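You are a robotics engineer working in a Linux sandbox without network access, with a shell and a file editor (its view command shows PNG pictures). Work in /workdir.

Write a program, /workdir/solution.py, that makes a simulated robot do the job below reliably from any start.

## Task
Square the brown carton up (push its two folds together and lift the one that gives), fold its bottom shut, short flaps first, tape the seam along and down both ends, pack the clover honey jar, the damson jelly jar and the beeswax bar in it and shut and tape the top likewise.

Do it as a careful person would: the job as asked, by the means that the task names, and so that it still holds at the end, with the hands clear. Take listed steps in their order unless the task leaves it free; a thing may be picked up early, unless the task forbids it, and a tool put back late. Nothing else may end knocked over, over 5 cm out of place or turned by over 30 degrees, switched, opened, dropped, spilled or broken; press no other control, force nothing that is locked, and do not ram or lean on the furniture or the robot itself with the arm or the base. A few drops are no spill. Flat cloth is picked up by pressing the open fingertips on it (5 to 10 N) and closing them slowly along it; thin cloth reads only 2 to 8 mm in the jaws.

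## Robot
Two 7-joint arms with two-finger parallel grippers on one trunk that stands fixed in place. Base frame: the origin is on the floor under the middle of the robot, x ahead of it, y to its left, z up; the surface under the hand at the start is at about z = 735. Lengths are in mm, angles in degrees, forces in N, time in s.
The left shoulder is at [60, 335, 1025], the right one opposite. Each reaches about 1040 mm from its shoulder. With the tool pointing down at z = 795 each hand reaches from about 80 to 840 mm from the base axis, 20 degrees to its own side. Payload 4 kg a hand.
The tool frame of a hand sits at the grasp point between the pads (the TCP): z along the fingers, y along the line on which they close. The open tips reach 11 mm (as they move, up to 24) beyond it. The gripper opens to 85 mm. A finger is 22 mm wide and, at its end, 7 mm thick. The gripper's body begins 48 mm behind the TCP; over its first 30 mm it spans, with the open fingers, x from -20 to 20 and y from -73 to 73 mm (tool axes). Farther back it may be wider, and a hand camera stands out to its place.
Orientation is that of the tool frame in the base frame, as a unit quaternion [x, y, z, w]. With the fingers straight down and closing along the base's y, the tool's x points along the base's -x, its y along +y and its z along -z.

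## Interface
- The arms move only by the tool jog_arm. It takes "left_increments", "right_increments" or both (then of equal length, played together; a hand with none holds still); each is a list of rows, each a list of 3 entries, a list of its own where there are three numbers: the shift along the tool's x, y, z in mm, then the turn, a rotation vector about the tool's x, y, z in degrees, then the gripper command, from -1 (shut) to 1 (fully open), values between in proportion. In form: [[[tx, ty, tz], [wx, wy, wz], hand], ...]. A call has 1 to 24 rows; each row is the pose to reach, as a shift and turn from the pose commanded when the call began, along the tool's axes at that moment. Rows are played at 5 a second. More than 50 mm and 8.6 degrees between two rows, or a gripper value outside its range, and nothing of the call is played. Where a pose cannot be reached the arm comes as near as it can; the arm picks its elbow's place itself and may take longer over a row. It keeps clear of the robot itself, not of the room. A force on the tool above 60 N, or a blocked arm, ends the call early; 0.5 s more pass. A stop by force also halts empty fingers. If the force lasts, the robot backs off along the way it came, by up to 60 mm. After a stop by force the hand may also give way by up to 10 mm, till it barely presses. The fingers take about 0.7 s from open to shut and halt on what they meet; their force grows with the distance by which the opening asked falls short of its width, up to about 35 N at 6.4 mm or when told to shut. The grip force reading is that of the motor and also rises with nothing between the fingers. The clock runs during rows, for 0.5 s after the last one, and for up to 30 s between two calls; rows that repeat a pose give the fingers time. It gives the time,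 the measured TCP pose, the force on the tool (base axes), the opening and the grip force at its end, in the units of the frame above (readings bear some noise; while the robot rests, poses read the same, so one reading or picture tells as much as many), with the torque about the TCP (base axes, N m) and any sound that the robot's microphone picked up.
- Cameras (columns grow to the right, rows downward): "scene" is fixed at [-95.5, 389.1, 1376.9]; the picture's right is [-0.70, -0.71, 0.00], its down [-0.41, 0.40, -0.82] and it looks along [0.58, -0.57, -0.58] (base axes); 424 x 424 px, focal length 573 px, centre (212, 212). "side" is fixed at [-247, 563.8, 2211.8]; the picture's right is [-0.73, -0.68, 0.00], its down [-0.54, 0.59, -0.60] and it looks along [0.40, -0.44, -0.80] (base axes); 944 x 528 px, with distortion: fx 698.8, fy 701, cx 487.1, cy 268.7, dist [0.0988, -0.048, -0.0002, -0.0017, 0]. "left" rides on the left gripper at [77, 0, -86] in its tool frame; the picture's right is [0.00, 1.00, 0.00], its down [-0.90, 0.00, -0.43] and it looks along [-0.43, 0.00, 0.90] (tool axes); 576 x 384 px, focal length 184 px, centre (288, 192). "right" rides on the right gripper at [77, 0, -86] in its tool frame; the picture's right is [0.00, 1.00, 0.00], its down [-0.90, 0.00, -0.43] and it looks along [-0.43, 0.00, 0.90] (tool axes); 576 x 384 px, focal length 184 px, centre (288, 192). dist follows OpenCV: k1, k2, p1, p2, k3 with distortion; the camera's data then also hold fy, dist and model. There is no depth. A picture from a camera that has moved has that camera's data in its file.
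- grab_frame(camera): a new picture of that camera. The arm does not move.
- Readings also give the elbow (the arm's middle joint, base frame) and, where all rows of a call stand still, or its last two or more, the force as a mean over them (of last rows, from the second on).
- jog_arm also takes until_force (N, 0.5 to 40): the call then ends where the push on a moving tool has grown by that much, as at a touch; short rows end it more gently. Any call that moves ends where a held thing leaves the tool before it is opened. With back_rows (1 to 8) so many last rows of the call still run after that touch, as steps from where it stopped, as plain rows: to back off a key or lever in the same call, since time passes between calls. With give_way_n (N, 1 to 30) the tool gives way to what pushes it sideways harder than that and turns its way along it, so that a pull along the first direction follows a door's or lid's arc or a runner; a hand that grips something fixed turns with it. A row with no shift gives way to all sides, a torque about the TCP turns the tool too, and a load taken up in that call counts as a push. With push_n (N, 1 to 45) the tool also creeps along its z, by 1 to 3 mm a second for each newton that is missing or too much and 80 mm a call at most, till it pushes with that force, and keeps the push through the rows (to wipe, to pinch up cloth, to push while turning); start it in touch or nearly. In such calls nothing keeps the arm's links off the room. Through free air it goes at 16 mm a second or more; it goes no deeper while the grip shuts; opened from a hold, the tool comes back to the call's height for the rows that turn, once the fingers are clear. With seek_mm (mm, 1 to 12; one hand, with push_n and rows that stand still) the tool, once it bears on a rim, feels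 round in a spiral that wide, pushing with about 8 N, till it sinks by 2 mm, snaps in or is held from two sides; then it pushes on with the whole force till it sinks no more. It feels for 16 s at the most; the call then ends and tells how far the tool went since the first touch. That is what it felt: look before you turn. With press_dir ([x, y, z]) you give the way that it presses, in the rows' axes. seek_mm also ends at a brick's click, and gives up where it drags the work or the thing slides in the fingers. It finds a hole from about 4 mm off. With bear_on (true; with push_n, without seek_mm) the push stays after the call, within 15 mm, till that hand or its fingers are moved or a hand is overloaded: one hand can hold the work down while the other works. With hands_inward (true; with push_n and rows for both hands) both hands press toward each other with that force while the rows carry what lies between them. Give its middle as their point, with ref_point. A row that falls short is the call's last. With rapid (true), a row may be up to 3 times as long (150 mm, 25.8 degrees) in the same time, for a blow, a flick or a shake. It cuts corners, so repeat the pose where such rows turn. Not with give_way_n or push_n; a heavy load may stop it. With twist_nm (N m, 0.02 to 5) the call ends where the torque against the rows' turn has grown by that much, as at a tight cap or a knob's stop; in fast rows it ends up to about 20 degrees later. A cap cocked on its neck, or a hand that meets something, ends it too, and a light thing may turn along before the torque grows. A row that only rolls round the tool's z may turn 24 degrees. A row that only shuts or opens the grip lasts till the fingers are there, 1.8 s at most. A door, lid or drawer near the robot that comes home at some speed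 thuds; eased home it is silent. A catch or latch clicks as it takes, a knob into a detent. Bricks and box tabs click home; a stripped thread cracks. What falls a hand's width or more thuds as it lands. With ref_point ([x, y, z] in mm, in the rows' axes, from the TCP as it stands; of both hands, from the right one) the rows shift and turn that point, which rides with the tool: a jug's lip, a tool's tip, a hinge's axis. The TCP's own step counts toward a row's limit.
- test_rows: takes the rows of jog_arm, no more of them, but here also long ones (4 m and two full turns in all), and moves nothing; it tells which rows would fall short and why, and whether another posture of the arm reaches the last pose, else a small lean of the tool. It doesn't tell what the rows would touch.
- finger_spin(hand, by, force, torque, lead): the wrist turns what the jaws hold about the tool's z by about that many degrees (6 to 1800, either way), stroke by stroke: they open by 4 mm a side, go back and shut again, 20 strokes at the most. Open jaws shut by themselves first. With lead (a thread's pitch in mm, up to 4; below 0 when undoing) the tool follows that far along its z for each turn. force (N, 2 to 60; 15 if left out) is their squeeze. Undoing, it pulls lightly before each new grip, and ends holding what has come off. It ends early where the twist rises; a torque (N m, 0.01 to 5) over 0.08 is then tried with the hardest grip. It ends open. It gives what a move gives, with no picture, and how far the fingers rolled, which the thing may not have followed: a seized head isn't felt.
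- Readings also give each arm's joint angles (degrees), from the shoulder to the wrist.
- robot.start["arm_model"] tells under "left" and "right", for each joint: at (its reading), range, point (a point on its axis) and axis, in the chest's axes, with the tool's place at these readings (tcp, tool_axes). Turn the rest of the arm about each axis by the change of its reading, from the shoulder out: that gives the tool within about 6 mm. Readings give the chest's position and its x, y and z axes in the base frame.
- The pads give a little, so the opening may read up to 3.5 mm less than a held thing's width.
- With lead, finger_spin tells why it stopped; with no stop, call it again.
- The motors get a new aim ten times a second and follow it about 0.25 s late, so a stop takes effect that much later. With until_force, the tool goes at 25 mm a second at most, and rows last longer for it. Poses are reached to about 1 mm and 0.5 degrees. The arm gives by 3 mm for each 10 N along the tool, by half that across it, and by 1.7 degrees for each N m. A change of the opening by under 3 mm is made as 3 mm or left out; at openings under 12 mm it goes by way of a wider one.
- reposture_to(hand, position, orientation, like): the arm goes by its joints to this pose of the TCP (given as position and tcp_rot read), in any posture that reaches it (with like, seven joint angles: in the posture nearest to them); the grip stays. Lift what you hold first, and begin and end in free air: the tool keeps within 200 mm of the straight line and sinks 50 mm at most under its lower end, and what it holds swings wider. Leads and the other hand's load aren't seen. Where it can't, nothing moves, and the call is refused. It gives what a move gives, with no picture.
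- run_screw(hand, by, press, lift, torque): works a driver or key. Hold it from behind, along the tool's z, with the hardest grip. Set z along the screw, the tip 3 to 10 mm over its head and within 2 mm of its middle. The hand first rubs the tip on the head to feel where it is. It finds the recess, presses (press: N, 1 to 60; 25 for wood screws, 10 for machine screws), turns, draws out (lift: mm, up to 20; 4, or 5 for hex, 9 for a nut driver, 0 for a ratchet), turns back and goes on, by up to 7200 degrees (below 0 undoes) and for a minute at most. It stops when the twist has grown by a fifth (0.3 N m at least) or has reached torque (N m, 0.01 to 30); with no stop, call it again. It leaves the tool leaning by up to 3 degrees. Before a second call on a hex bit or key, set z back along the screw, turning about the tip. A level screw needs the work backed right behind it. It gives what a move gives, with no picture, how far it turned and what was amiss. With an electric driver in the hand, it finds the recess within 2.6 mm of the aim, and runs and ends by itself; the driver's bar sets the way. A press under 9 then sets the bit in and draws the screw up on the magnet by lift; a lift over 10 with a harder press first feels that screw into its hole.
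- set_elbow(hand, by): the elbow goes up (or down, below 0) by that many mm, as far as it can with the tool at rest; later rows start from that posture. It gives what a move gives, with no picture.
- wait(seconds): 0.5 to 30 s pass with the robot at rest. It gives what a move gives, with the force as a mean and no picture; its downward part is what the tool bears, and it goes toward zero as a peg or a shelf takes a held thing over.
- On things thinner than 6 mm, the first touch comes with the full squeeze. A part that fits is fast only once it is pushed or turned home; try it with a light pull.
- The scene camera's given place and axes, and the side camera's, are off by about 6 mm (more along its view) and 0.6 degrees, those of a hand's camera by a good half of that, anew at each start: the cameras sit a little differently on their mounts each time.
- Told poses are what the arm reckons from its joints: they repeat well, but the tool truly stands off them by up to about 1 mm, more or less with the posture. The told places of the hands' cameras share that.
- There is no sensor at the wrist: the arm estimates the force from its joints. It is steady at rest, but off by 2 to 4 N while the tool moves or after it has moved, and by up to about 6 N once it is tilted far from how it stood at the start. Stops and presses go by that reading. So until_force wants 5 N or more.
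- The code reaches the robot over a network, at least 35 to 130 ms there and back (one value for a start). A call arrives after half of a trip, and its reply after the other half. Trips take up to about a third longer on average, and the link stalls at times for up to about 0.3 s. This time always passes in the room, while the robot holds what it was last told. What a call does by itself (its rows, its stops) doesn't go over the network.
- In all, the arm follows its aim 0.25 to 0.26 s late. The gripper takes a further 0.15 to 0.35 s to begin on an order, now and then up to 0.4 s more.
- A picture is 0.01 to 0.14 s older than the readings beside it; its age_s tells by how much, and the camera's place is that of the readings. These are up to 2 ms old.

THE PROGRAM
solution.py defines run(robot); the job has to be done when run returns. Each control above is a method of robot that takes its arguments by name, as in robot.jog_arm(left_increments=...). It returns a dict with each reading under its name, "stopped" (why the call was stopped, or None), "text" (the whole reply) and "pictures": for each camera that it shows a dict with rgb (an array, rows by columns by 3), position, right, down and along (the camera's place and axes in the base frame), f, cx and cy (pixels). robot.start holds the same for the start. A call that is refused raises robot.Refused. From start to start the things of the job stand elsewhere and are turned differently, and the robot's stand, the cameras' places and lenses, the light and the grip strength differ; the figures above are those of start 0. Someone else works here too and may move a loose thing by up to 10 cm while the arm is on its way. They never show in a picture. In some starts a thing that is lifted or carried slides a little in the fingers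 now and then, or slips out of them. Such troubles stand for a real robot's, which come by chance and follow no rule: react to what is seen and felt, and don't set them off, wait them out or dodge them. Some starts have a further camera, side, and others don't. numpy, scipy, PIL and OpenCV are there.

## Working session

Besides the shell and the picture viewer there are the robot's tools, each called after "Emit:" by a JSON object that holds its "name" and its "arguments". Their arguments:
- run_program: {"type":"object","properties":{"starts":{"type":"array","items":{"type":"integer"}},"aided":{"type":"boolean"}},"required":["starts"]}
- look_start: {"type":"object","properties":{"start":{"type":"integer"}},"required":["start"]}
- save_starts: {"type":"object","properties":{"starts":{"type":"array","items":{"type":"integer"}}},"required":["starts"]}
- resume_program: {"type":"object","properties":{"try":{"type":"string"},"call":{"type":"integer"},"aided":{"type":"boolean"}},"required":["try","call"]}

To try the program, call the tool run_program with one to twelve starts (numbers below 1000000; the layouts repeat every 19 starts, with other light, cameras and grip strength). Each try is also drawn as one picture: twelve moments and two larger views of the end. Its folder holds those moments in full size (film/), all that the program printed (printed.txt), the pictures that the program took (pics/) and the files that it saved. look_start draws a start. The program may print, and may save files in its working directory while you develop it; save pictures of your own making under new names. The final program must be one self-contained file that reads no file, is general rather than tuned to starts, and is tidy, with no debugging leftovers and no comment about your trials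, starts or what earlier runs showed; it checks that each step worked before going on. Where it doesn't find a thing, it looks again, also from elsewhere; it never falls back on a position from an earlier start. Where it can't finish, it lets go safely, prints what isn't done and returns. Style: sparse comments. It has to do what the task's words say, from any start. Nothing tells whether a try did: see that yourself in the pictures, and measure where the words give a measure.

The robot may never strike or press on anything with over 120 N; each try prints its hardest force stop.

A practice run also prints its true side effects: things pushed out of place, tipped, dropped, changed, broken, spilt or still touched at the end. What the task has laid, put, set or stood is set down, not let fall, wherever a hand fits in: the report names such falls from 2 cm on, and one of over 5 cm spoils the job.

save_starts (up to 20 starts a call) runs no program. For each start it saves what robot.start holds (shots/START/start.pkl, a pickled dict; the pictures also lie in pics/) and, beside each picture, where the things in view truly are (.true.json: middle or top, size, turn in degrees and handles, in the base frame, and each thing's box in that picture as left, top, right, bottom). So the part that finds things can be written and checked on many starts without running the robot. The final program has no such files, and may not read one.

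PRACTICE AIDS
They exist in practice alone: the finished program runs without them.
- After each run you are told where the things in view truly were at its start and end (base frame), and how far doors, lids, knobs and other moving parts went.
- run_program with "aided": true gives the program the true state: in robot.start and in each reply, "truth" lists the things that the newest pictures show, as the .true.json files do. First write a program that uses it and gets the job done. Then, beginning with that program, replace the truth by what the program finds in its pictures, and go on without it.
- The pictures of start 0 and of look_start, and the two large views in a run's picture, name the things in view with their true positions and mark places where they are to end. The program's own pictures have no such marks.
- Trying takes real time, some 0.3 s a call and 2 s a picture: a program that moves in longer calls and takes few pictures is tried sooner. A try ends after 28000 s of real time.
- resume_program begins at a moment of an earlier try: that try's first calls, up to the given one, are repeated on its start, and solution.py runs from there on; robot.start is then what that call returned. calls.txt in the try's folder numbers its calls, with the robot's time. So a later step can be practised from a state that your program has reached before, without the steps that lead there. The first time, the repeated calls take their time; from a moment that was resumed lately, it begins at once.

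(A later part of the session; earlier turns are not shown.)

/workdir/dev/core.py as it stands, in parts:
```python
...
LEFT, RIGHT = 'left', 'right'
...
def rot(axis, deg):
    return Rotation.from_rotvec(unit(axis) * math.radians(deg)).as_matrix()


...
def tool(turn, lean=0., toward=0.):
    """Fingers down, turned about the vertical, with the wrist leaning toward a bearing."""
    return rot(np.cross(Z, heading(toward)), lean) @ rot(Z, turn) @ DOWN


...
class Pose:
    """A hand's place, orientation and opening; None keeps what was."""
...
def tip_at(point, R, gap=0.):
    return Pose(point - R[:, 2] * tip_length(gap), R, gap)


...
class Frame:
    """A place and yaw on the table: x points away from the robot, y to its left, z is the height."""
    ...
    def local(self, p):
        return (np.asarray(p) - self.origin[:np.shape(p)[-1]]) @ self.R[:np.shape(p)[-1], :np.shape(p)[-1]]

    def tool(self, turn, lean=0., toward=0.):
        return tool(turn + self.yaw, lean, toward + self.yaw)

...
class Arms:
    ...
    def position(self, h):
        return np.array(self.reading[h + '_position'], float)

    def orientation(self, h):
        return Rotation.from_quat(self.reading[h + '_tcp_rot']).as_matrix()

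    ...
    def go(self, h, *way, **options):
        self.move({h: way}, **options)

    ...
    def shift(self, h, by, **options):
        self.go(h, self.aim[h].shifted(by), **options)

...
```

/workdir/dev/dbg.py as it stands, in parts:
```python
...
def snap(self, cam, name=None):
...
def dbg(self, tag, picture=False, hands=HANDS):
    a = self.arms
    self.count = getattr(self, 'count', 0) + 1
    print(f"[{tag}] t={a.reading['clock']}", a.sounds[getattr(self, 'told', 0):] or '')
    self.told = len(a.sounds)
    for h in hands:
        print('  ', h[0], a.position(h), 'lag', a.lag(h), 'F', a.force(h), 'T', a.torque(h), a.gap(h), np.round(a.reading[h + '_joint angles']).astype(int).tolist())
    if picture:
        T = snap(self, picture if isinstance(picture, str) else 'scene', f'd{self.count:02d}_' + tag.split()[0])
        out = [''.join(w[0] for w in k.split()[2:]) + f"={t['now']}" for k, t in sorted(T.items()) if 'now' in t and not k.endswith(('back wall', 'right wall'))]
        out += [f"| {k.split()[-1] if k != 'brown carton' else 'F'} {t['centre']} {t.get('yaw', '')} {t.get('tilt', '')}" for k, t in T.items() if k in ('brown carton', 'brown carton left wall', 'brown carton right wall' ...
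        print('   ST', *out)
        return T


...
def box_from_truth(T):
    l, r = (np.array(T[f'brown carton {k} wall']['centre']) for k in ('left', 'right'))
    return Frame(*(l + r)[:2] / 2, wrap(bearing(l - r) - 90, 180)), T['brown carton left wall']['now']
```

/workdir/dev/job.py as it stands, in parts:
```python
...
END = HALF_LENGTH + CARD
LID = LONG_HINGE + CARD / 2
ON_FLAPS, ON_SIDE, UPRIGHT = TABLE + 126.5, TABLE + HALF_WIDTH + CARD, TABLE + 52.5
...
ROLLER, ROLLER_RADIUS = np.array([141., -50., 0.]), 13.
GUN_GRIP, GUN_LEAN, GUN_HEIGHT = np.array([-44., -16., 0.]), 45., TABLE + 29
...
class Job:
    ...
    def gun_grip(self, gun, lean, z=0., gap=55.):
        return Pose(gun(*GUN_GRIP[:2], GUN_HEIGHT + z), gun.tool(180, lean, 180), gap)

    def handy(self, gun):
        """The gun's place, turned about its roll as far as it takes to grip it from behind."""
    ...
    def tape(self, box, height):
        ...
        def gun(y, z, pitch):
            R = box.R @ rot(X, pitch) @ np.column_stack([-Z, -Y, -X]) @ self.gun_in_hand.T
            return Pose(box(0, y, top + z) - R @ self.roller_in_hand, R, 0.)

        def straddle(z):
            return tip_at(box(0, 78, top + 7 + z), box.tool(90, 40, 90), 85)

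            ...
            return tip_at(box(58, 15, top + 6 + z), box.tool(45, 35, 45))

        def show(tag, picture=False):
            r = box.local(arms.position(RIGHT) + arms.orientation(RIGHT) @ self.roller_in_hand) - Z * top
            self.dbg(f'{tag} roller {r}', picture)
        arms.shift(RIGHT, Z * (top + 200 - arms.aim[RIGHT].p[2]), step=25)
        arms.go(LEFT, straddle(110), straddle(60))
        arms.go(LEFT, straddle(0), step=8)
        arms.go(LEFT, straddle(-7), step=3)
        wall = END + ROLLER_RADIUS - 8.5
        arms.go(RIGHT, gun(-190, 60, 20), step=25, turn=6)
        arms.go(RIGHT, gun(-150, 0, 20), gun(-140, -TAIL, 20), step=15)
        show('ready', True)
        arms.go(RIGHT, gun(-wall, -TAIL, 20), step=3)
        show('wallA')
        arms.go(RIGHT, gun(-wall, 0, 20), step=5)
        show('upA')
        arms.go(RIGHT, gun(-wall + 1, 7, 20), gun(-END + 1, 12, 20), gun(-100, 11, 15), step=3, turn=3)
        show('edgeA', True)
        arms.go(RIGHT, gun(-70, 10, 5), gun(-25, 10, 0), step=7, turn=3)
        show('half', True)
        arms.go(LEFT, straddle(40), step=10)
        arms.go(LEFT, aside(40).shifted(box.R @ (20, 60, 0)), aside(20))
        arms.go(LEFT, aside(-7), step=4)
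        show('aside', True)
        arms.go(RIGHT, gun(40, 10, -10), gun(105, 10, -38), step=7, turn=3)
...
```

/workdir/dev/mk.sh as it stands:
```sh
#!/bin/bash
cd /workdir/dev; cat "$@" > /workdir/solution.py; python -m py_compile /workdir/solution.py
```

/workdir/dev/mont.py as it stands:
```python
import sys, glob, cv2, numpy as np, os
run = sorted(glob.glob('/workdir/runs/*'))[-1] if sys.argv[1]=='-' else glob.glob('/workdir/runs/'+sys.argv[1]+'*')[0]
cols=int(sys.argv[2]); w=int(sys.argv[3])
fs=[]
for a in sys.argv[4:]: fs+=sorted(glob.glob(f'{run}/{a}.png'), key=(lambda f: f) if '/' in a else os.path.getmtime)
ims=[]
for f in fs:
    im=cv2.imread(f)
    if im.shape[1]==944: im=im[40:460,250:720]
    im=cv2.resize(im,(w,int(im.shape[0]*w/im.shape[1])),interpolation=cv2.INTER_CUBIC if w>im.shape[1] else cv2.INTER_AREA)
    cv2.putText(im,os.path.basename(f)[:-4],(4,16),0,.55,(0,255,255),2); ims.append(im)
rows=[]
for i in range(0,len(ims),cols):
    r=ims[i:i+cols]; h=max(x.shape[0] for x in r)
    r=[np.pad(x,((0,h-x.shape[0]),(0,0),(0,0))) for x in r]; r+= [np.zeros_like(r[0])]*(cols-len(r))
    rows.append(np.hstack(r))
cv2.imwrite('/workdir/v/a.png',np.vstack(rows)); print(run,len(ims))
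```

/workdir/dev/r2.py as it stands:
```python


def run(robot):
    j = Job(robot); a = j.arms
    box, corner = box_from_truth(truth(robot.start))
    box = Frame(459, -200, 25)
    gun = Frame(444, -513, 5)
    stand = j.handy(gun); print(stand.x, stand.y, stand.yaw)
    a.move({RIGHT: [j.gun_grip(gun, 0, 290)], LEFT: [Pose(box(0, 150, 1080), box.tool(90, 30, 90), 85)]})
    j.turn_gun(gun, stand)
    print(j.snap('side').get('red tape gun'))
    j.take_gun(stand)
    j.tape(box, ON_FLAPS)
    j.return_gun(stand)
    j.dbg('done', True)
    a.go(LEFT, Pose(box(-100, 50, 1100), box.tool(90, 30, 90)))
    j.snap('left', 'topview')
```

Emit:
{"name": "resume_program", "arguments": {"try": "025_start7", "call": 55, "aided": true}}

```text
start 7: the program crashed; ended at 193 s after 25 calls; force stops 0; side effects: porch tape gun is still touched; picture: runs/026_start7/film.png
truly, at the start (base frame, mm): brown carton middle [412.0, -151.0, 737.0], turned -90.0 degrees; clover honey jar middle [482.0, 173.0, 768.0], turned -95.0 degrees; brown carton inside top [367.0, -151.0, 813.0], turned -90.0 degrees; damson jelly jar middle [558.0, 68.0, 768.0], turned 1.0 degrees; beeswax bar middle [346.0, 61.0, 747.0], turned 84.0 degrees; brown carton back top flap middle [500.0, -302.0, 746.0], turned to 0.0 degrees (shut 90.0, open 0.0); brown carton back wall middle [411.0, -301.0, 746.0], turned to 178.0 degrees (shut 90.0, open 0.0); brown carton back bottom flap middle [322.0, -300.0, 746.0], turned to 0.0 degrees (shut 90.0, open 0.0); brown carton front top flap middle [501.0, -152.0, 737.0], turned to 0.0 degrees (shut 90.0, open 0.0); brown carton left top flap middle [497.0, -117.0, 743.0], turned to 0.0 degrees (shut 90.0, open 0.0); brown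 carton left wall middle [412.0, -116.0, 743.0], turned to 2.0 degrees (shut 90.0, open 0.0); red tape gun middle [444.0, -513.0, 764.0], turned 5.0 degrees; brown carton front bottom flap middle [323.0, -150.0, 737.0], turned to 0.0 degrees (shut 90.0, open 0.0); brown carton left bottom flap middle [327.0, -115.0, 743.0], turned to 0.0 degrees (shut 90.0, open 0.0); carton leaflet middle [759.0, -200.0, 868.0], turned -90.0 degrees
truly, at the end (base frame, mm): brown carton middle [313.0, -84.0, 861.0], turned -78.0 degrees; clover honey jar middle [482.0, 173.0, 768.0], turned -95.0 degrees; brown carton inside top [388.0, -67.0, 906.0], turned -78.0 degrees; damson jelly jar middle [558.0, 68.0, 768.0], turned 1.0 degrees; beeswax bar middle [335.0, 97.0, 747.0], turned 89.0 degrees; brown carton right bottom flap middle [402.0, -136.0, 908.0], turned to 89.7 degrees (shut 90.0, open 0.0); red tape gun middle [483.0, -272.0, 1060.0], turned -160.0 degrees; brown carton back bottom flap middle [424.0, -53.0, 915.0], turned to 85.8 degrees (shut 90.0, open 0.0); brown carton front bottom flap middle [350.0, -75.0, 913.0], turned to 88.6 degrees (shut 90.0, open 0.0); brown carton right wall middle [411.0, -173.0, 861.0], turned to 92.4 degrees (shut 90.0, open 0.0); brown carton back wall middle [462.0, -44.0, 861.0], turned to 87.6 degrees (shut 90.0, open 0.0); brown carton left bottom flap middle [373.0, 8.0, 909.0], turned to 89.6 degrees (shut 90.0, open 0.0); brown carton right top flap middle [411.0, -173.0, 777.0], turned to 0.1 degrees (shut 90.0, open 0.0); brown carton back top flap middle [461.0, -45.0, 773.0], turned to 1.0 degrees (shut 90.0, open 0.0); brown carton left wall middle [363.0, 45.0, 861.0], turned to 92.4 degrees (shut 90.0, open 0.0);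 brown carton front top flap middle [314.0, -83.0, 773.0], turned to 1.3 degrees (shut 90.0, open 0.0)
truly, parts that move: brown carton back top flap turns from 90 (shut) to 0 (open) degrees: 0 at the start, -0.5 to 1.2 on the way, 1 at the end; brown carton back wall turns from 90 (shut) to 0 (open) degrees: 178 at the start, 45.6 to 178 on the way, 87.6 at the end; brown carton back bottom flap turns from 90 (shut) to 0 (open) degrees: 0 at the start, 0 to 86.1 on the way, 85.8 at the end; brown carton front top flap turns from 90 (shut) to 0 (open) degrees: 0 at the start, 0 to 1.4 on the way, 1.3 at the end; brown carton left top flap turns from 90 (shut) to 0 (open) degrees: 0 at the start, 0 to 0 on the way, 0 at the end; brown carton left wall turns from 90 (shut) to 0 (open) degrees: 2 at the start, 2 to 134.4 on the way, 92.4 at the end; brown carton front bottom flap turns from 90 (shut) to 0 (open) degrees: 0 at the start, 0 to 88.6 on the way, 88.6 at the end; brown carton left bottom flap turns from 90 (shut) to 0 (open) degrees: 0 at the start, 0 to 148.1 on the way, 89.6 at the end
1, -117, 103, 66, 66, 163]
   ST bbf=84.1 btf=1.2 fbf=85.3 ftf=1.0 lbf=89.5 ltf=0.0 lw=88.4 rbf=89.5 | F [389.0, -231.0, 861.0] -65.0 90 | wall [411.0, -99.0, 861.0]   | wall [507.0, -301.0, 861.0]  
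[wallA roller [   0.4 -124.9  -57.6]] t=180.4 
   l [ 425.4 -125.   929.9] lag [ 2.4 -2.1  7.7] F [-2.7  4.7 16. ] T [-0.2 -0.1  0.1] 88.1 [23, 30, -29, 112, 8, 2, 13]
   r [ 549.7 -395.8 1020.8] lag [ 0.6 -2.6  0.8] F [ 4.3 -6.  -6.4] T [-0.3 -0.1  0.4] 21.8 [-75, 79, -116, 107, 68, 64, 159]
[upA roller [  -0.9 -124.2   -2.6]] t=183.4 ['rip', 'rip']
   l [ 425.  -123.9  929.6] lag [ 2.  -1.   7.4] F [-3.3  6.1 16.1] T [-0.2 -0.1  0. ] 88.1 [23, 30, -29, 112, 8, 3, 13]
   r [ 549.4 -395.7 1075.5] lag [ 0.3 -2.5 -0.5] F [ 2.3 -4.3 -5.3] T [-0.5  0.2  0.2] 21.8 [-74, 74, -120, 101, 62, 68, 160]
[edgeA roller [  -0.2 -113.2    9.1]] t=187.2 
   l [ 425.2 -122.8  928.9] lag [2.2 0.1 6.7] F [-3.5  6.9 14. ] T [-0.2 -0.2  0.2] 87.3 [23, 29, -28, 113, 8, 2, 13]
   r [ 536.1 -368.7 1096.5] lag [ 0.7 -4.9  1.9] F [  6.  -10.7  -3.9] T [-0.9 -0.2  0.5] 22.6 [-74, 68, -122, 106, 64, 66, 154]
   ST bbf=85.3 btf=1.2 fbf=87.8 ftf=0.9 lbf=89.5 ltf=0.0 lw=90.2 rbf=89.6 | F [385.0, -230.0, 862.0] -66.0 90 | wall [410.0, -96.0, 861.0]   | wall [501.0, -300.0, 862.0]  
[half roller [ -1.1 -39.8   8. ]] t=191.7 ['rip']
   l [ 423.3 -121.3  928.1] lag [0.3 1.6 5.9] F [-6.7  9.5 14.7] T [-0.1 -0.2  0.2] 87.7 [23, 29, -29, 113, 8, 3, 13]
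   r [ 485.2 -258.2 1108.3] lag [ 1.3 -4.7 -0.5] F [  6.1 -10.   -5.5] T [-1.2 -0.3  0.5] 36.3 [-70, 47, -125, 119, 70, 60, 133]
   ST bbf=86.1 btf=1.2 fbf=88.5 ftf=1.3 lbf=89.6 ltf=0.0 lw=92.4 rbf=89.7 | F [367.0, -220.0, 861.0] -73.0 90 | wall [407.0, -88.0, 861.0]   | wall [472.0, -302.0, 861.0]  
Traceback (most recent call last):
  File "solution.py", line 525, in run
    j.tape(box, ON_FLAPS)
    ~~~~~~^^^^^^^^^^^^^^^
  File "solution.py", line 450, in tape
    arms.go(LEFT, straddle(40), step=10)
    ~~~~~~~^^^^^^^^^^^^^^^^^^^^^^^^^^^^^
  File "solution.py", line 213, in go
    self.move({h: way}, **options)
    ~~~~~~~~~^^^^^^^^^^^^^^^^^^^^^
  File "solution.py", line 210, in move
    raise Trouble(stopped)
<run_path>.Trouble: stopped in row 3 (left hand): the held thing left the tool; the commanded pose is now the measured one
```

```bash
cd /workdir; head -12 runs/026_start7/printed.txt | cut -c1-200; python dev/mont.py - 3 440 'd*' 'film/11*'; tail -12 runs/026_start7/calls.txt
```

```text
447.03851345440523 -519.1902478996553 15.0
{'name': 'red tape gun', 'centre': [447.0, -519.0, 764.0], 'size': [307.0, 125.0, 58.0], 'yaw': 15.0, 'tilt': 0, 'foot_top_z': [735.0, 793.0], 'handles': [[361.0, -559.0, 764.0]]}
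[gun] t=157.6 
   r [ 406.9 -546.2  763.9] lag [-1.8 -0.2 -0.1] F [-0.1  0.2  0.2] T [-0.1  0.5 -0. ] 21.8 [-95, 62, -44, 132, 39, -12, 48]
[ready roller [  -0.8 -139.9  -55.6]] t=178.0 
   l [ 425.6 -125.4  929.9] lag [ 2.6 -2.5  7.7] F [-2.2  3.7 15.2] T [-0.2 -0.1  0.1] 88.1 [23, 30, -29, 112, 8, 2, 13]
   r [ 557.5 -413.7 1020.2] lag [-0.9 -0.5  0.2] F [ 1.6 -2.4 -6.3] T [0.3 0.3 0.6] 21.8 [-75, 81, -117, 103, 66, 66, 163]
   ST bbf=84.1 btf=1.2 fbf=85.3 ftf=1.0 lbf=89.5 ltf=0.0 lw=88.4 rbf=89.5 | F [389.0, -231.0, 861.0] -65.0 90 | wall [411.0, -99.0, 861.0]   | wall [507.0, -301.0, 861.0]  
[wallA roller [   0.4 -124.9  -57.6]] t=180.4 
   l [ 425.4 -125.   929.9] lag [ 2.4 -2.1  7.7] F [-2.7  4.7 16. ] T [-0.2 -0.1  0.1] 88.1 [23, 30, -29, 112, 8, 2, 13]
   r [ 549.7 -395.8 1020.8] lag [ 0.6 -2.6  0.8] F [ 4.3 -6.  -6.4] T [-0.3 -0.1  0.4] 21.8 [-75, 79, -116, 107, 68, 64, 159]
[upA roller [  -0.9 -124.2   -2.6]] t=183.4 ['rip', 'rip']
/workdir/runs/026_start7 4
69 167.3 s jog_arm
70 171.6 s jog_arm
71 175.6 s jog_arm
72 178.0 s jog_arm
73 178.1 s grab_frame
74 180.4 s jog_arm
75 183.4 s jog_arm
76 187.2 s jog_arm
77 187.4 s grab_frame
78 191.7 s jog_arm
79 191.8 s grab_frame
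80 192.8 s jog_arm
```

View /workdir/v/a.png

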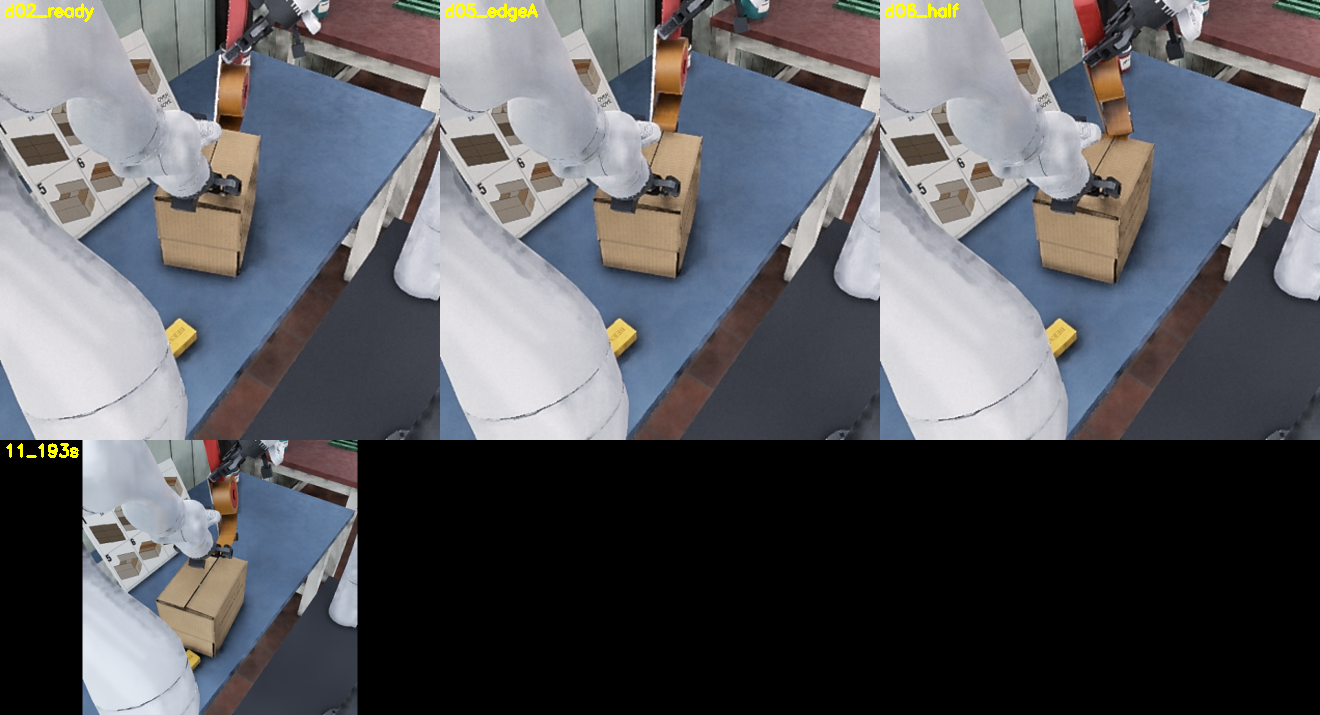

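```bash
cd /workdir/dev
python - <<'E'
s=open('/workdir/dev/job.py').read()
s=s.replace("box.tool(90, 40, 90), 85)","box.tool(90, 40, 90), 60)")
s=s.replace("arms.go(LEFT, straddle(-7), step=3)","arms.go(LEFT, straddle(-9), step=3)")
s=s.replace("arms.go(RIGHT, gun(-wall + 1, 7, 20), gun(-END + 1, 12, 20), gun(-100, 11, 15), step=3, turn=3)","arms.go(RIGHT, gun(-wall, 15, 20), gun(-111, 15, 18), gun(-107, 10, 16), step=3, turn=3)")
open('/workdir/dev/job.py','w').write(s)
s=open('/workdir/dev/dbg.py').read()
s=s.replace("""        out += [f"| {k.split()[-1]""","""        if 'brown carton left wall' in T and 'brown carton right wall' in T:
            b, _ = box_from_truth(T); out += [f'| box {b.x:.0f} {b.y:.0f} {b.yaw:.1f}']
        else: out += [f"| {k.split()[-1]""")
s=s.replace("np.round(a.reading[h + '_joint angles']).astype(int).tolist())","' '.join(f'{q:.0f}' for q in a.reading[h + '_joint angles']))")
open('/workdir/dev/dbg.py','w').write(s)
E
./mk.sh core.py job.py dbg.py r2.py
```

```text
(no output)
```

Emit:
{"name": "resume_program", "arguments": {"try": "025_start7", "call": 55, "aided": true}}

```text
start 7: the program crashed; ended at 193 s after 25 calls; force stops 0; side effects: porch tape gun is still touched; picture: runs/027_start7/film.png
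truly, at the start (base frame, mm): brown carton middle [412.0, -151.0, 737.0], turned -90.0 degrees; clover honey jar middle [482.0, 173.0, 768.0], turned -95.0 degrees; brown carton inside top [367.0, -151.0, 813.0], turned -90.0 degrees; damson jelly jar middle [558.0, 68.0, 768.0], turned 1.0 degrees; beeswax bar middle [346.0, 61.0, 747.0], turned 84.0 degrees; brown carton back top flap middle [500.0, -302.0, 746.0], turned to 0.0 degrees (shut 90.0, open 0.0); brown carton back wall middle [411.0, -301.0, 746.0], turned to 178.0 degrees (shut 90.0, open 0.0); brown carton back bottom flap middle [322.0, -300.0, 746.0], turned to 0.0 degrees (shut 90.0, open 0.0); brown carton front top flap middle [501.0, -152.0, 737.0], turned to 0.0 degrees (shut 90.0, open 0.0); brown carton left top flap middle [497.0, -117.0, 743.0], turned to 0.0 degrees (shut 90.0, open 0.0); brown carton left wall middle [412.0, -116.0, 743.0], turned to 2.0 degrees (shut 90.0, open 0.0); red tape gun middle [444.0, -513.0, 764.0], turned 5.0 degrees; brown carton front bottom flap middle [323.0, -150.0, 737.0], turned to 0.0 degrees (shut 90.0, open 0.0); brown carton left bottom flap middle [327.0, -115.0, 743.0], turned to 0.0 degrees (shut 90.0, open 0.0); carton leaflet middle [759.0, -200.0, 868.0], turned -90.0 degrees
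truly, at the end (base frame, mm): brown carton middle [389.0, -231.0, 861.0], turned -65.0 degrees; clover honey jar middle [482.0, 173.0, 768.0], turned -95.0 degrees; brown carton inside top [458.0, -198.0, 906.0], turned -65.0 degrees; damson jelly jar middle [558.0, 68.0, 768.0], turned 1.0 degrees; beeswax bar middle [346.0, 63.0, 747.0], turned 85.0 degrees; brown carton left bottom flap middle [426.0, -134.0, 908.0], turned to 90.0 degrees (shut 90.0, open 0.0); red tape gun middle [491.0, -269.0, 1067.0], turned 142.0 degrees; brown carton left wall middle [411.0, -99.0, 861.0], turned to 88.3 degrees (shut 90.0, open 0.0); brown carton front bottom flap middle [423.0, -215.0, 912.0], turned to 90.3 degrees (shut 90.0, open 0.0); brown carton back bottom flap middle [495.0, -185.0, 912.0], turned to 90.3 degrees (shut 90.0, open 0.0); brown carton back wall middle [529.0, -169.0, 861.0], turned to 91.7 degrees (shut 90.0, open 0.0); brown carton right bottom flap middle [491.0, -266.0, 908.0], turned to 90.0 degrees (shut 90.0, open 0.0); brown carton left top flap middle [411.0, -99.0, 777.0], turned to 0.0 degrees (shut 90.0, open 0.0); brown carton front top flap middle [389.0, -231.0, 773.0], turned to 1.0 degrees (shut 90.0, open 0.0); brown carton back top flap middle [529.0, -169.0, 773.0], turned to 1.2 degrees (shut 90.0, open 0.0); brown carton right wall middle [507.0, -301.0, 861.0], turned to 88.3 degrees (shut 90.0, open 0.0)
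truly, parts that move: brown carton back top flap turns from 90 (shut) to 0 (open) degrees: 0 at the start, 0 to 1.2 on the way, 1.2 at the end; brown carton back wall turns from 90 (shut) to 0 (open) degrees: 178 at the start, 91.6 to 178 on the way, 91.7 at the end; brown carton back bottom flap turns from 90 (shut) to 0 (open) degrees: 0 at the start, 0 to 90.3 on the way, 90.3 at the end; brown carton front top flap turns from 90 (shut) to 0 (open) degrees: 0 at the start, 0 to 1 on the way, 1 at the end; brown carton left top flap turns from 90 (shut) to 0 (open) degrees: 0 at the start, 0 to 0 on the way, 0 at the end; brown carton left wall turns from 90 (shut) to 0 (open) degrees: 2 at the start, 2 to 88.4 on the way, 88.3 at the end; brown carton front bottom flap turns from 90 (shut) to 0 (open) degrees: 0 at the start, 0 to 90.3 on the way, 90.3 at the end; brown carton left bottom flap turns from 90 (shut) to 0 (open) degrees: 0 at the start, 0 to 90 on the way, 90 at the end
132 37 -11 49
[ready roller [   0.  -140.3  -56.5]] t=177.8 
   l [ 422.5 -120.   932.8] lag [ 1.6 -1.7  6.6] F [-3.   4.3 15.2] T [-0.1 -0.2  0.1] 62.5 22 29 -30 113 8 2 14
   r [ 557.8 -413.4 1019.7] lag [-0.6 -0.2 -0.3] F [ 1.4 -1.6 -6.1] T [0.2 0.2 0.5] 21.8 -75 81 -116 104 66 65 163
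   ST bbf=90.3 btf=1.2 fbf=90.3 ftf=1.0 lbf=90.0 ltf=0.0 lw=88.4 rbf=90.0 rtf=0.1 | box 459 -200 25.4
[wallA roller [   0.2 -125.1  -57.8]] t=180.2 
   l [ 422.5 -120.   932.8] lag [ 1.6 -1.7  6.6] F [-2.8  4.3 15. ] T [-0.1 -0.2  0.1] 62.5 22 29 -30 113 8 3 14
   r [ 549.3 -396.  1020.8] lag [ 0.2 -2.8  0.8] F [ 2.4 -6.5 -6.9] T [-0.1 -0.2  0.3] 21.8 -75 80 -117 107 68 64 158
[upA roller [  -1.3 -124.5   -2.7]] t=183.2 ['rip', 'rip']
   l [ 422.4 -119.1  932.9] lag [ 1.5 -0.8  6.7] F [-3.5  5.5 15.2] T [-0.  -0.2  0.1] 62.9 22 29 -30 113 8 3 14
   r [ 548.7 -395.9 1075.7] lag [-0.4 -2.7 -0.3] F [ 2.8 -5.8 -4.8] T [-0.5  0.1  0.3] 21.8 -74 74 -121 102 62 68 160
[edgeA roller [   0.4 -104.4   14.3]] t=186.7 ['rip']
   l [ 422.6 -120.1  933. ] lag [ 1.7 -1.8  6.8] F [-2.4  3.9 14.7] T [-0.  -0.2  0. ] 62.5 22 29 -30 113 8 2 14
   r [ 539.2 -373.3 1095. ] lag [-0.4 -0.5  2.8] F [ 1.7 -0.6  2.5] T [0.5 0.5 0.2] 21.8 -74 71 -122 103 62 67 156
   ST bbf=90.3 btf=1.2 fbf=90.3 ftf=1.0 lbf=90.0 ltf=0.0 lw=88.3 rbf=90.0 rtf=0.1 | box 459 -200 25.4
[half roller [  0.8 -24.4  13.7]] t=191.4 ['rip', 'rip', 'rip']
   l [ 422.6 -120.1  932.9] lag [ 1.7 -1.8  6.7] F [-2.6  3.9 14.8] T [-0.  -0.2  0.1] 62.5 22 29 -30 113 8 2 14
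   r [ 483.8 -253.8 1112.3] lag [-0.1 -0.3  3.5] F [ 1.7 -1.8  6.1] T [0.3 0.5 0.3] 21.8 -70 49 -125 119 69 60 133
   ST bbf=90.3 btf=1.2 fbf=90.3 ftf=1.0 lbf=90.0 ltf=0.0 lw=88.3 rbf=90.0 rtf=0.1 | box 459 -200 25.4
Traceback (most recent call last):
  File "solution.py", line 527, in run
    j.tape(box, ON_FLAPS)
    ~~~~~~^^^^^^^^^^^^^^^
  File "solution.py", line 450, in tape
    arms.go(LEFT, straddle(40), step=10)
    ~~~~~~~^^^^^^^^^^^^^^^^^^^^^^^^^^^^^
  File "solution.py", line 213, in go
    self.move({h: way}, **options)
    ~~~~~~~~~^^^^^^^^^^^^^^^^^^^^^
  File "solution.py", line 210, in move
    raise Trouble(stopped)
<run_path>.Trouble: stopped in row 3 (left hand): the held thing left the tool; the commanded pose is now the measured one
```

```bash
cd /workdir/dev; python - <<'E'
s=open('/workdir/dev/job.py').read()
s=s.replace("""        def straddle(z):
            return tip_at(box(0, 78, top + 7 + z), box.tool(90, 40, 90), 60)""","""        def straddle(z, gap=60.):
            return tip_at(box(0, 78, top + 7 + z), box.tool(90, 40, 90), gap)""")
s=s.replace("arms.go(LEFT, straddle(40), step=10)","arms.go(LEFT, straddle(-4, 68), straddle(40, 68), step=6)")
open('/workdir/dev/job.py','w').write(s)
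E
./mk.sh core.py job.py dbg.py r2.py
```

```text
(no output)
```

Emit:
{"name": "resume_program", "arguments": {"try": "025_start7", "call": 55, "aided": true}}

```text
start 7: the program ran to its end; ended at 248 s after 50 calls; force stops 0; side effects: none; picture: runs/028_start7/film.png
truly, at the start (base frame, mm): brown carton middle [412.0, -151.0, 737.0], turned -90.0 degrees; clover honey jar middle [482.0, 173.0, 768.0], turned -95.0 degrees; brown carton inside top [367.0, -151.0, 813.0], turned -90.0 degrees; damson jelly jar middle [558.0, 68.0, 768.0], turned 1.0 degrees; beeswax bar middle [346.0, 61.0, 747.0], turned 84.0 degrees; brown carton back top flap middle [500.0, -302.0, 746.0], turned to 0.0 degrees (shut 90.0, open 0.0); brown carton back wall middle [411.0, -301.0, 746.0], turned to 178.0 degrees (shut 90.0, open 0.0); brown carton back bottom flap middle [322.0, -300.0, 746.0], turned to 0.0 degrees (shut 90.0, open 0.0); brown carton front top flap middle [501.0, -152.0, 737.0], turned to 0.0 degrees (shut 90.0, open 0.0); brown carton left top flap middle [497.0, -117.0, 743.0], turned to 0.0 degrees (shut 90.0, open 0.0); brown carton left wall middle [412.0, -116.0, 743.0], turned to 2.0 degrees (shut 90.0, open 0.0); red tape gun middle [444.0, -513.0, 764.0], turned 5.0 degrees; brown carton front bottom flap middle [323.0, -150.0, 737.0], turned to 0.0 degrees (shut 90.0, open 0.0); brown carton left bottom flap middle [327.0, -115.0, 743.0], turned to 0.0 degrees (shut 90.0, open 0.0); carton leaflet middle [759.0, -200.0, 868.0], turned -90.0 degrees
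truly, at the end (base frame, mm): brown carton middle [422.0, -280.0, 861.0], turned -50.0 degrees; clover honey jar middle [482.0, 173.0, 768.0], turned -95.0 degrees; brown carton inside top [481.0, -231.0, 906.0], turned -50.0 degrees; damson jelly jar middle [558.0, 68.0, 768.0], turned 1.0 degrees; beeswax bar middle [346.0, 63.0, 747.0], turned 85.0 degrees; red tape gun middle [449.0, -518.0, 764.0], turned 15.0 degrees; brown carton left bottom flap middle [434.0, -176.0, 908.0], turned to 90.0 degrees (shut 90.0, open 0.0); brown carton front bottom flap middle [451.0, -255.0, 912.0], turned to 90.3 degrees (shut 90.0, open 0.0); brown carton back bottom flap middle [513.0, -209.0, 912.0], turned to 90.3 degrees (shut 90.0, open 0.0); brown carton left wall middle [410.0, -147.0, 861.0], turned to 88.3 degrees (shut 90.0, open 0.0); brown carton right wall middle [555.0, -318.0, 861.0], turned to 88.3 degrees (shut 90.0, open 0.0); brown carton right bottom flap middle [531.0, -288.0, 908.0], turned to 90.0 degrees (shut 90.0, open 0.0); brown carton front top flap middle [422.0, -280.0, 773.0], turned to 0.3 degrees (shut 90.0, open 0.0); brown carton right top flap middle [554.0, -318.0, 777.0], turned to 0.1 degrees (shut 90.0, open 0.0); brown carton back wall middle [542.0, -184.0, 861.0], turned to 91.7 degrees (shut 90.0, open 0.0); brown carton left top flap middle [410.0, -147.0, 777.0], turned to 0.0 degrees (shut 90.0, open 0.0)
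truly, parts that move: brown carton back top flap turns from 90 (shut) to 0 (open) degrees: 0 at the start, -7.5 to 1.3 on the way, -1.5 at the end; brown carton back wall turns from 90 (shut) to 0 (open) degrees: 178 at the start, 91.6 to 178 on the way, 91.7 at the end; brown carton back bottom flap turns from 90 (shut) to 0 (open) degrees: 0 at the start, 0 to 90.3 on the way, 90.3 at the end; brown carton front top flap turns from 90 (shut) to 0 (open) degrees: 0 at the start, 0 to 1 on the way, 0.3 at the end; brown carton left top flap turns from 90 (shut) to 0 (open) degrees: 0 at the start, 0 to 0 on the way, 0 at the end; brown carton left wall turns from 90 (shut) to 0 (open) degrees: 2 at the start, 2 to 88.4 on the way, 88.3 at the end; brown carton front bottom flap turns from 90 (shut) to 0 (open) degrees: 0 at the start, 0 to 90.3 on the way, 90.3 at the end; brown carton left bottom flap turns from 90 (shut) to 0 (open) degrees: 0 at the start, 0 to 90.3 on the way, 90 at the end
 -253.5 1112.4] lag [-0.3 -0.   3.7] F [ 3.2 -1.3  5. ] T [0.3 0.6 0.4] 21.8 -70 49 -125 119 69 60 133
   ST bbf=90.3 btf=1.1 fbf=90.3 ftf=1.0 lbf=90.0 ltf=0.0 lw=88.3 rbf=90.0 | box 459 -200 25.4
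[end roller [ -0.6 102.8  12.1]] t=207.7 ['rip', 'rip', 'rip', 'rip', 'rip']
   l [ 510.4 -148.8  938.5] lag [0.4 0.1 6. ] F [-3.2  6.  11.2] T [-0.3 -0.2  0.3] 0.0 8 59 -58 64 16 60 63
   r [ 377.7  -26.  1091.4] lag [-0.1 -0.1  0.9] F [ 3.  -1.6  2.1] T [-0.3  0.2  0.3] 21.8 -57 -19 -120 111 50 52 125
   ST bbf=90.3 btf=1.3 fbf=90.3 ftf=0.9 lbf=90.0 ltf=0.0 lw=88.3 rbf=90.0 rtf=0.1 | box 459 -200 25.4
[wallB roller [ -0.6 118.3 -56.4]] t=213.1 
   l [ 513.8 -149.4  938.1] lag [ 3.8 -0.5  5.6] F [0.  2.9 9.8] T [-0.1 -0.4  0.2] 0.0 8 59 -58 64 16 59 63
   r [ 372.3  -13.9 1024.1] lag [-0.   0.2 -0.4] F [ 0.8  0.3 -4. ] T [0.1 0.3 0. ] 21.8 -61 -28 -122 116 49 42 117
   ST bbf=90.3 btf=-7.5 fbf=90.3 ftf=0.3 lbf=90.3 ltf=0.0 lw=88.3 rbf=90.0 | box 483 -234 39.4
[cut-30 roller [ -1.1 118.6 -56.3]] t=214.8 
   l [ 513.7 -149.4  938.1] lag [ 3.7 -0.5  5.6] F [0.  2.  9.2] T [-0.1 -0.4  0.2] 0.0 8 59 -58 64 16 59 63
   r [ 382.3  -35.4 1034.7] lag [-0.2  0.5 -0.3] F [ 3.2  0.2 -5.7] T [0.1 0.4 0. ] 21.8 -59 -20 -118 120 52 38 115
[cut-24 roller [ -0.9 117.4 -56.4]] t=216.3 
   l [ 513.7 -149.4  938.1] lag [ 3.7 -0.5  5.6] F [-0.1  2.   9.1] T [-0.1 -0.4  0.2] 0.0 8 59 -58 64 16 59 63
   r [ 390.3  -52.7 1040. ] lag [-0.2  0.3 -0.6] F [ 0.1 -0.2 -4.2] T [0.1 0.4 0.1] 21.8 -57 -13 -114 123 56 35 112
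[cut-18 roller [ -1.3 116.9 -56.7]] t=217.7 
   l [ 513.7 -149.4  938.1] lag [ 3.7 -0.5  5.6] F [-0.2  2.4  9.2] T [-0.1 -0.4  0.2] 0.0 8 59 -58 64 16 59 63
   r [ 398.7  -71.1 1043.4] lag [ 0.1 -0.5 -0.8] F [ 0.7 -2.  -5.1] T [0.3 0.2 0.3] 21.8 -55 -6 -110 125 60 34 109
[off roller [ -0.2 169.5  40. ]] t=221.1 ['snap']
   l [ 513.7 -149.4  938.1] lag [ 3.7 -0.5  5.6] F [-0.1  2.1  9.2] T [-0.1 -0.4  0.2] 0.0 8 59 -58 64 16 59 63
   r [ 367.5   -3.2 1135.8] lag [ 0.4 -0.2  0. ] F [ 1.9  0.1 -5.9] T [-0.   0.3  0.1] 21.8 -53 -9 -119 105 46 56 126
   ST bbf=90.3 btf=-7.5 fbf=90.3 ftf=0.3 lbf=90.0 ltf=0.0 lw=88.3 rbf=90.0 | box 483 -234 39.4
[done] t=245.0 
   l [ 408.8   51.9 1133.3] lag [ 1.1 -0.  -0.5] F [-1.7  2.5  0.3] T [-0.3 -0.3  0. ] 0.0 -15 11 -55 87 -0 69 27
   r [ 407.  -546.3  885.3] lag [-1.7 -0.3  1.3] F [ 1.6 -1.6 -1.7] T [-0.   0.3  0.3] 54.8 -111 58 -77 130 61 16 13
   ST bbf=90.3 btf=-1.5 fbf=90.3 ftf=0.3 lbf=90.0 lw=88.3 rbf=90.0 rtf=0.1 | box 482 -232 40.3
```

```bash
cd /workdir; python dev/mont.py - 3 440 'd*aside' 'd*end' 'd*wallB' 'd*off' 'd*done' topview; tail -26 runs/028_start7/calls.txt | tr '\n' ';'
```

```text
/workdir/runs/028_start7 6
80 193.9 s jog_arm;81 196.9 s jog_arm;82 199.0 s jog_arm;83 199.1 s grab_frame;84 203.5 s jog_arm;85 207.7 s jog_arm;86 207.9 s grab_frame;87 210.1 s jog_arm;88 213.1 s jog_arm;89 213.2 s grab_frame;90 214.8 s jog_arm;91 216.3 s jog_arm;92 217.7 s jog_arm;93 221.1 s jog_arm;94 221.2 s grab_frame;95 222.9 s jog_arm;96 225.4 s jog_arm;97 230.0 s jog_arm;98 234.4 s jog_arm;99 239.0 s jog_arm;100 240.8 s jog_arm;101 243.6 s jog_arm;102 245.0 s jog_arm;103 245.1 s grab_frame;104 248.1 s jog_arm;105 248.2 s grab_frame;
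```

View /workdir/v/a.png

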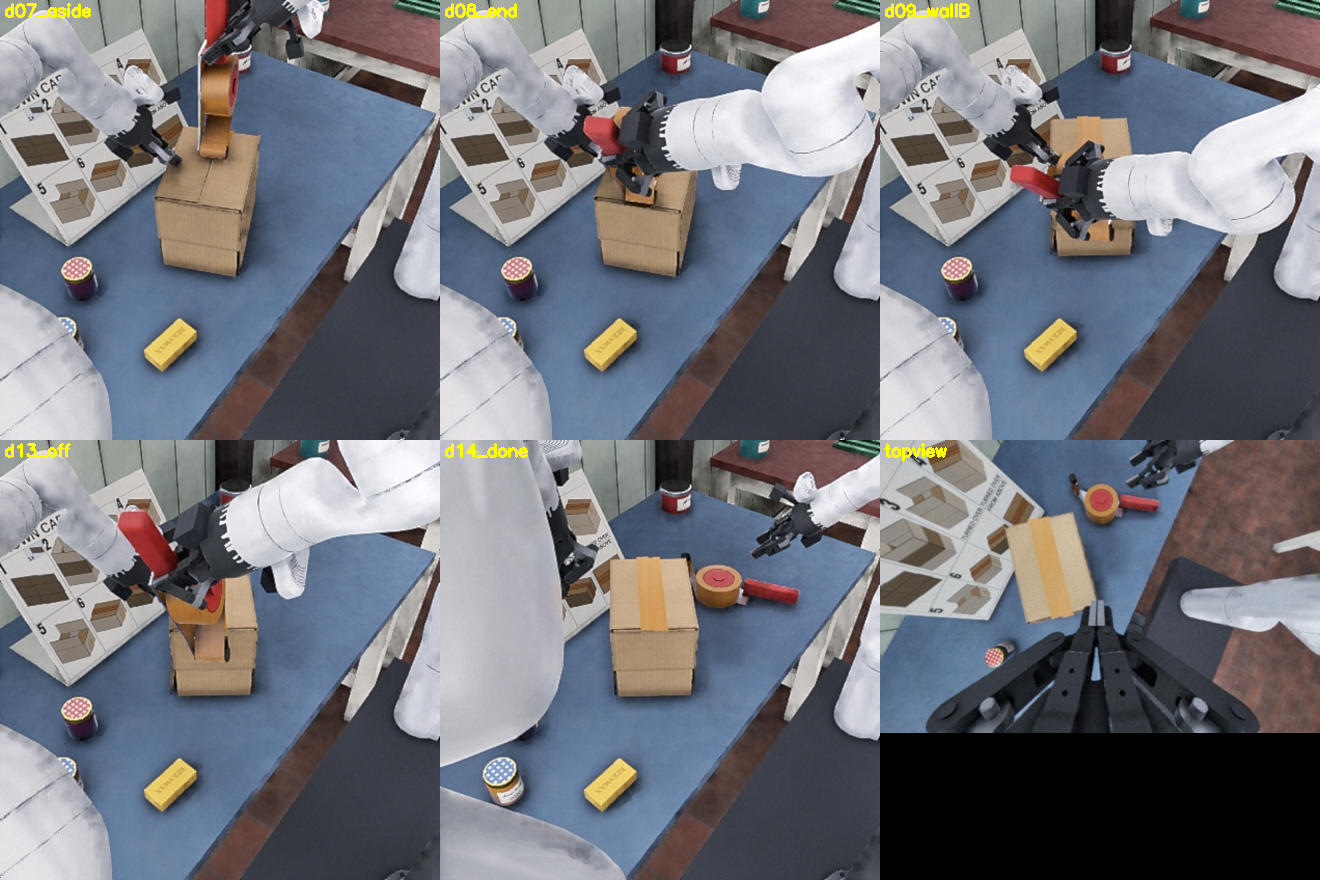

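```bash
cd /workdir/dev; cat > r3.py <<'E'


def run(robot):
    j = Job(robot); a = j.arms
    box = Frame(459, -200, 25); top = ON_FLAPS + LID
    stand = j.handy(Frame(444, -513, 5)); held = j.gun_grip(stand, GUN_LEAN)
    j.gun_in_hand = held.R.T @ stand.R
    j.roller_in_hand = held.R.T @ (stand(*ROLLER[:2], GUN_HEIGHT) - held.p)
    def gun(y, z, pitch):
        R = box.R @ rot(X, pitch) @ np.column_stack([-Z, -Y, -X]) @ j.gun_in_hand.T
        return Pose(box(0, y, top + z) - R @ j.roller_in_hand, R, 0.)
    def show(tag, picture=False):
        r = box.local(a.position(RIGHT) + a.orientation(RIGHT) @ j.roller_in_hand) - Z * top
        j.dbg(f'{tag} roller {r}', picture, [RIGHT])
    a.aim[RIGHT] = gun(105, 10, -38); a.aim[LEFT] = tip_at(box(58, 15, top - 1), box.tool(45, 35, 45))
    a.shift(LEFT, -Z * 4, step=2); j.dbg('left')
    for y, z in ((113.5, 10), (117, 6), (118, 0), (118, -8), (118, -16), (118, -26), (118, -36), (118, -46), (118, -56)):
        a.go(RIGHT, gun(y, z, -38), step=3); show(f'z{z}', 'side')
        if z in (0, -26, -56): j.snap('left', f'l{z}')
E
./mk.sh core.py job.py dbg.py r3.py
```

```text
(no output)
```

Emit:
{"name": "resume_program", "arguments": {"try": "028_start7", "call": 86, "aided": true}}

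```text
start 7: the program ran to its end; ended at 222 s after 22 calls; force stops 0; side effects: porch carton back bottom is still touched; porch tape gun is still touched; picture: runs/029_start7/film.png
truly, at the start (base frame, mm): brown carton middle [412.0, -151.0, 737.0], turned -90.0 degrees; clover honey jar middle [482.0, 173.0, 768.0], turned -95.0 degrees; brown carton inside top [367.0, -151.0, 813.0], turned -90.0 degrees; damson jelly jar middle [558.0, 68.0, 768.0], turned 1.0 degrees; beeswax bar middle [346.0, 61.0, 747.0], turned 84.0 degrees; brown carton back top flap middle [500.0, -302.0, 746.0], turned to 0.0 degrees (shut 90.0, open 0.0); brown carton back wall middle [411.0, -301.0, 746.0], turned to 178.0 degrees (shut 90.0, open 0.0); brown carton back bottom flap middle [322.0, -300.0, 746.0], turned to 0.0 degrees (shut 90.0, open 0.0); brown carton front top flap middle [501.0, -152.0, 737.0], turned to 0.0 degrees (shut 90.0, open 0.0); brown carton left top flap middle [497.0, -117.0, 743.0], turned to 0.0 degrees (shut 90.0, open 0.0); brown carton left wall middle [412.0, -116.0, 743.0], turned to 2.0 degrees (shut 90.0, open 0.0); red tape gun middle [444.0, -513.0, 764.0], turned 5.0 degrees; brown carton front bottom flap middle [323.0, -150.0, 737.0], turned to 0.0 degrees (shut 90.0, open 0.0); brown carton left bottom flap middle [327.0, -115.0, 743.0], turned to 0.0 degrees (shut 90.0, open 0.0); carton leaflet middle [759.0, -200.0, 868.0], turned -90.0 degrees
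truly, at the end (base frame, mm): brown carton middle [427.0, -285.0, 861.0], turned -46.0 degrees; clover honey jar middle [482.0, 173.0, 768.0], turned -95.0 degrees; brown carton inside top [483.0, -232.0, 905.0], turned -46.0 degrees; damson jelly jar middle [558.0, 68.0, 768.0], turned 1.0 degrees; beeswax bar middle [346.0, 63.0, 747.0], turned 85.0 degrees; brown carton back bottom flap middle [514.0, -208.0, 910.0], turned to 90.4 degrees (shut 90.0, open 0.0); red tape gun middle [384.0, -54.0, 997.0], turned -88.0 degrees; brown carton back wall middle [541.0, -182.0, 859.0], turned to 91.7 degrees (shut 90.0, open 0.0); brown carton left bottom flap middle [433.0, -181.0, 906.0], turned to 90.7 degrees (shut 90.0, open 0.0); brown carton front bottom flap middle [455.0, -258.0, 911.0], turned to 90.3 degrees (shut 90.0, open 0.0); brown carton left wall middle [407.0, -153.0, 860.0], turned to 88.3 degrees (shut 90.0, open 0.0); brown carton right bottom flap middle [536.0, -286.0, 906.0], turned to 91.0 degrees (shut 90.0, open 0.0); brown carton back top flap middle [548.0, -175.0, 772.0], turned to -17.4 degrees (shut 90.0, open 0.0); brown carton right wall middle [561.0, -315.0, 860.0], turned to 88.3 degrees (shut 90.0, open 0.0); brown carton left top flap middle [405.0, -153.0, 775.0], turned to -0.8 degrees (shut 90.0, open 0.0); brown carton front top flap middle [425.0, -286.0, 773.0], turned to -0.5 degrees (shut 90.0, open 0.0)
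truly, parts that move: brown carton back top flap turns from 90 (shut) to 0 (open) degrees: 0 at the start, -21.4 to 1.3 on the way, -17.4 at the end; brown carton back wall turns from 90 (shut) to 0 (open) degrees: 178 at the start, 91.6 to 178 on the way, 91.7 at the end; brown carton back bottom flap turns from 90 (shut) to 0 (open) degrees: 0 at the start, 0 to 90.4 on the way, 90.4 at the end; brown carton front top flap turns from 90 (shut) to 0 (open) degrees: 0 at the start, -0.5 to 8.3 on the way, -0.5 at the end; brown carton left top flap turns from 90 (shut) to 0 (open) degrees: 0 at the start, -0.8 to 0 on the way, -0.8 at the end; brown carton left wall turns from 90 (shut) to 0 (open) degrees: 2 at the start, 2 to 88.4 on the way, 88.3 at the end; brown carton front bottom flap turns from 90 (shut) to 0 (open) degrees: 0 at the start, 0 to 90.3 on the way, 90.3 at the end; brown carton left bottom flap turns from 90 (shut) to 0 (open) degrees: 0 at the start, 0 to 92.5 on the way, 90.7 at the end
8.4] lag [0.5 0.3 9.9] F [-4.1  7.5 15.5] T [-0.3 -0.2  0.3] 0.0 8 59 -58 64 16 60 63
   r [ 377.6  -25.6 1091.5] lag [-0.2  0.3  1. ] F [ 2.9 -1.3  1.8] T [-0.3  0.2  0.3] 21.8 -57 -19 -120 111 50 52 125
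[z10 roller [ -1.  111.9  11.9]] t=210.1 
   r [ 374.3  -17.7 1091.3] lag [0.1 0.5 0.8] F [ 1.3 -1.3  1.2] T [-0.3 -0.   0.2] 21.8 -58 -20 -121 110 48 53 126
   ST bbf=90.3 btf=1.3 fbf=90.3 ftf=0.9 lbf=90.0 ltf=0.0 lw=88.3 rbf=90.0 | box 459 -200 25.4
[z6 roller [ -1.2 112.3  11.6]] t=211.3 
   r [ 373.   -14.9 1089.5] lag [0.3 0.1 3. ] F [0.3 0.3 7.2] T [-0.9 -0.1  0.2] 21.8 -58 -21 -121 110 48 53 126
   ST bbf=90.3 btf=1.3 fbf=90.3 ftf=0.9 lbf=90.0 ltf=0.0 lw=88.3 rbf=90.0 | box 459 -200 25.4
[z0 roller [  0.7 114.7  10.1]] t=212.6 
   r [ 371.7  -11.3 1087.2] lag [-0.6  2.8  6.7] F [ 1.   0.  13.9] T [-1.1 -0.4  0.4] 22.6 -58 -22 -121 110 48 52 125
   ST bbf=90.3 btf=1.3 fbf=90.3 ftf=0.9 lbf=90.0 ltf=0.0 lw=88.3 rbf=90.0 | box 459 -200 25.4
[z-8 roller [  2.9 117.9   7.5]] t=214.1 
   r [ 369.8   -6.7 1083.6] lag [-2.5  7.4 11.1] F [ 0.2  5.7 24.8] T [-1.4 -0.5  0.2] 23.3 -58 -23 -121 110 48 52 125
   ST bbf=90.3 btf=1.3 fbf=90.3 ftf=0.9 lbf=90.0 ltf=0.0 lw=88.3 rbf=90.0 | box 459 -200 25.4
[z-16 roller [  6.9 125.4   1. ]] t=215.5 
   r [ 367.9   -1.4 1078.1] lag [-4.4 12.7 13.6] F [-4.1 12.3 30.7] T [-1.3 -0.6  0.5] 25.5 -57 -24 -121 111 49 50 123
   ST bbf=90.3 btf=1.2 fbf=90.3 ftf=0.9 lbf=90.1 ltf=0.0 lw=88.3 rbf=90.1 | box 459 -200 25.4
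[z-26 roller [  8.2 129.6  -7.9]] t=217.1 
   r [ 366.5    2.3 1069.3] lag [-5.8 16.4 14.8] F [-5.2 18.7 32.8] T [-1.4 -0.6  0.2] 28.9 -57 -25 -121 112 49 48 122
   ST bbf=90.3 btf=0.4 fbf=90.3 ftf=1.2 lbf=90.3 ltf=0.0 lw=88.3 rbf=90.2 | box 460 -204 26.2
[z-36 roller [  9.9 132.2 -12. ]] t=218.8 
   r [ 364.1    7.  1063.6] lag [-8.2 21.1 19.1] F [-5.9 22.4 42.5] T [-1.8 -0.9  0.4] 29.6 -57 -27 -121 112 49 48 121
   ST bbf=90.4 btf=0.4 fbf=90.3 ftf=1.2 lbf=90.5 ltf=0.0 lw=88.3 rbf=90.5 | box 460 -204 26.2
[z-46 roller [  3.6 118.2 -33.2]] t=220.3 
   r [ 370.1   -5.4 1042.5] lag [-2.2  8.7  8. ] F [ 1.4  9.7 18.2] T [-1.7 -0.4  0.5] 32.9 -59 -28 -122 114 48 45 120
   ST bbf=90.4 btf=-16.3 fbf=90.3 ftf=5.3 lbf=92.5 ltf=0.0 lw=88.3 rbf=91.0 | box 479 -231 41.4
[z-56 roller [  1.6 119.5 -43.4]] t=221.9 
   r [ 368.8   -4.7 1032.3] lag [-3.5  9.4  7.8] F [-2.1  7.9 11.6] T [-1.1  0.2  0.2] 33.7 -60 -29 -123 114 49 44 119
   ST bbf=90.4 btf=-17.4 fbf=90.3 ftf=-0.5 lbf=90.7 ltf=-0.8 lw=88.3 rbf=91.0 | box 484 -234 43.5
```

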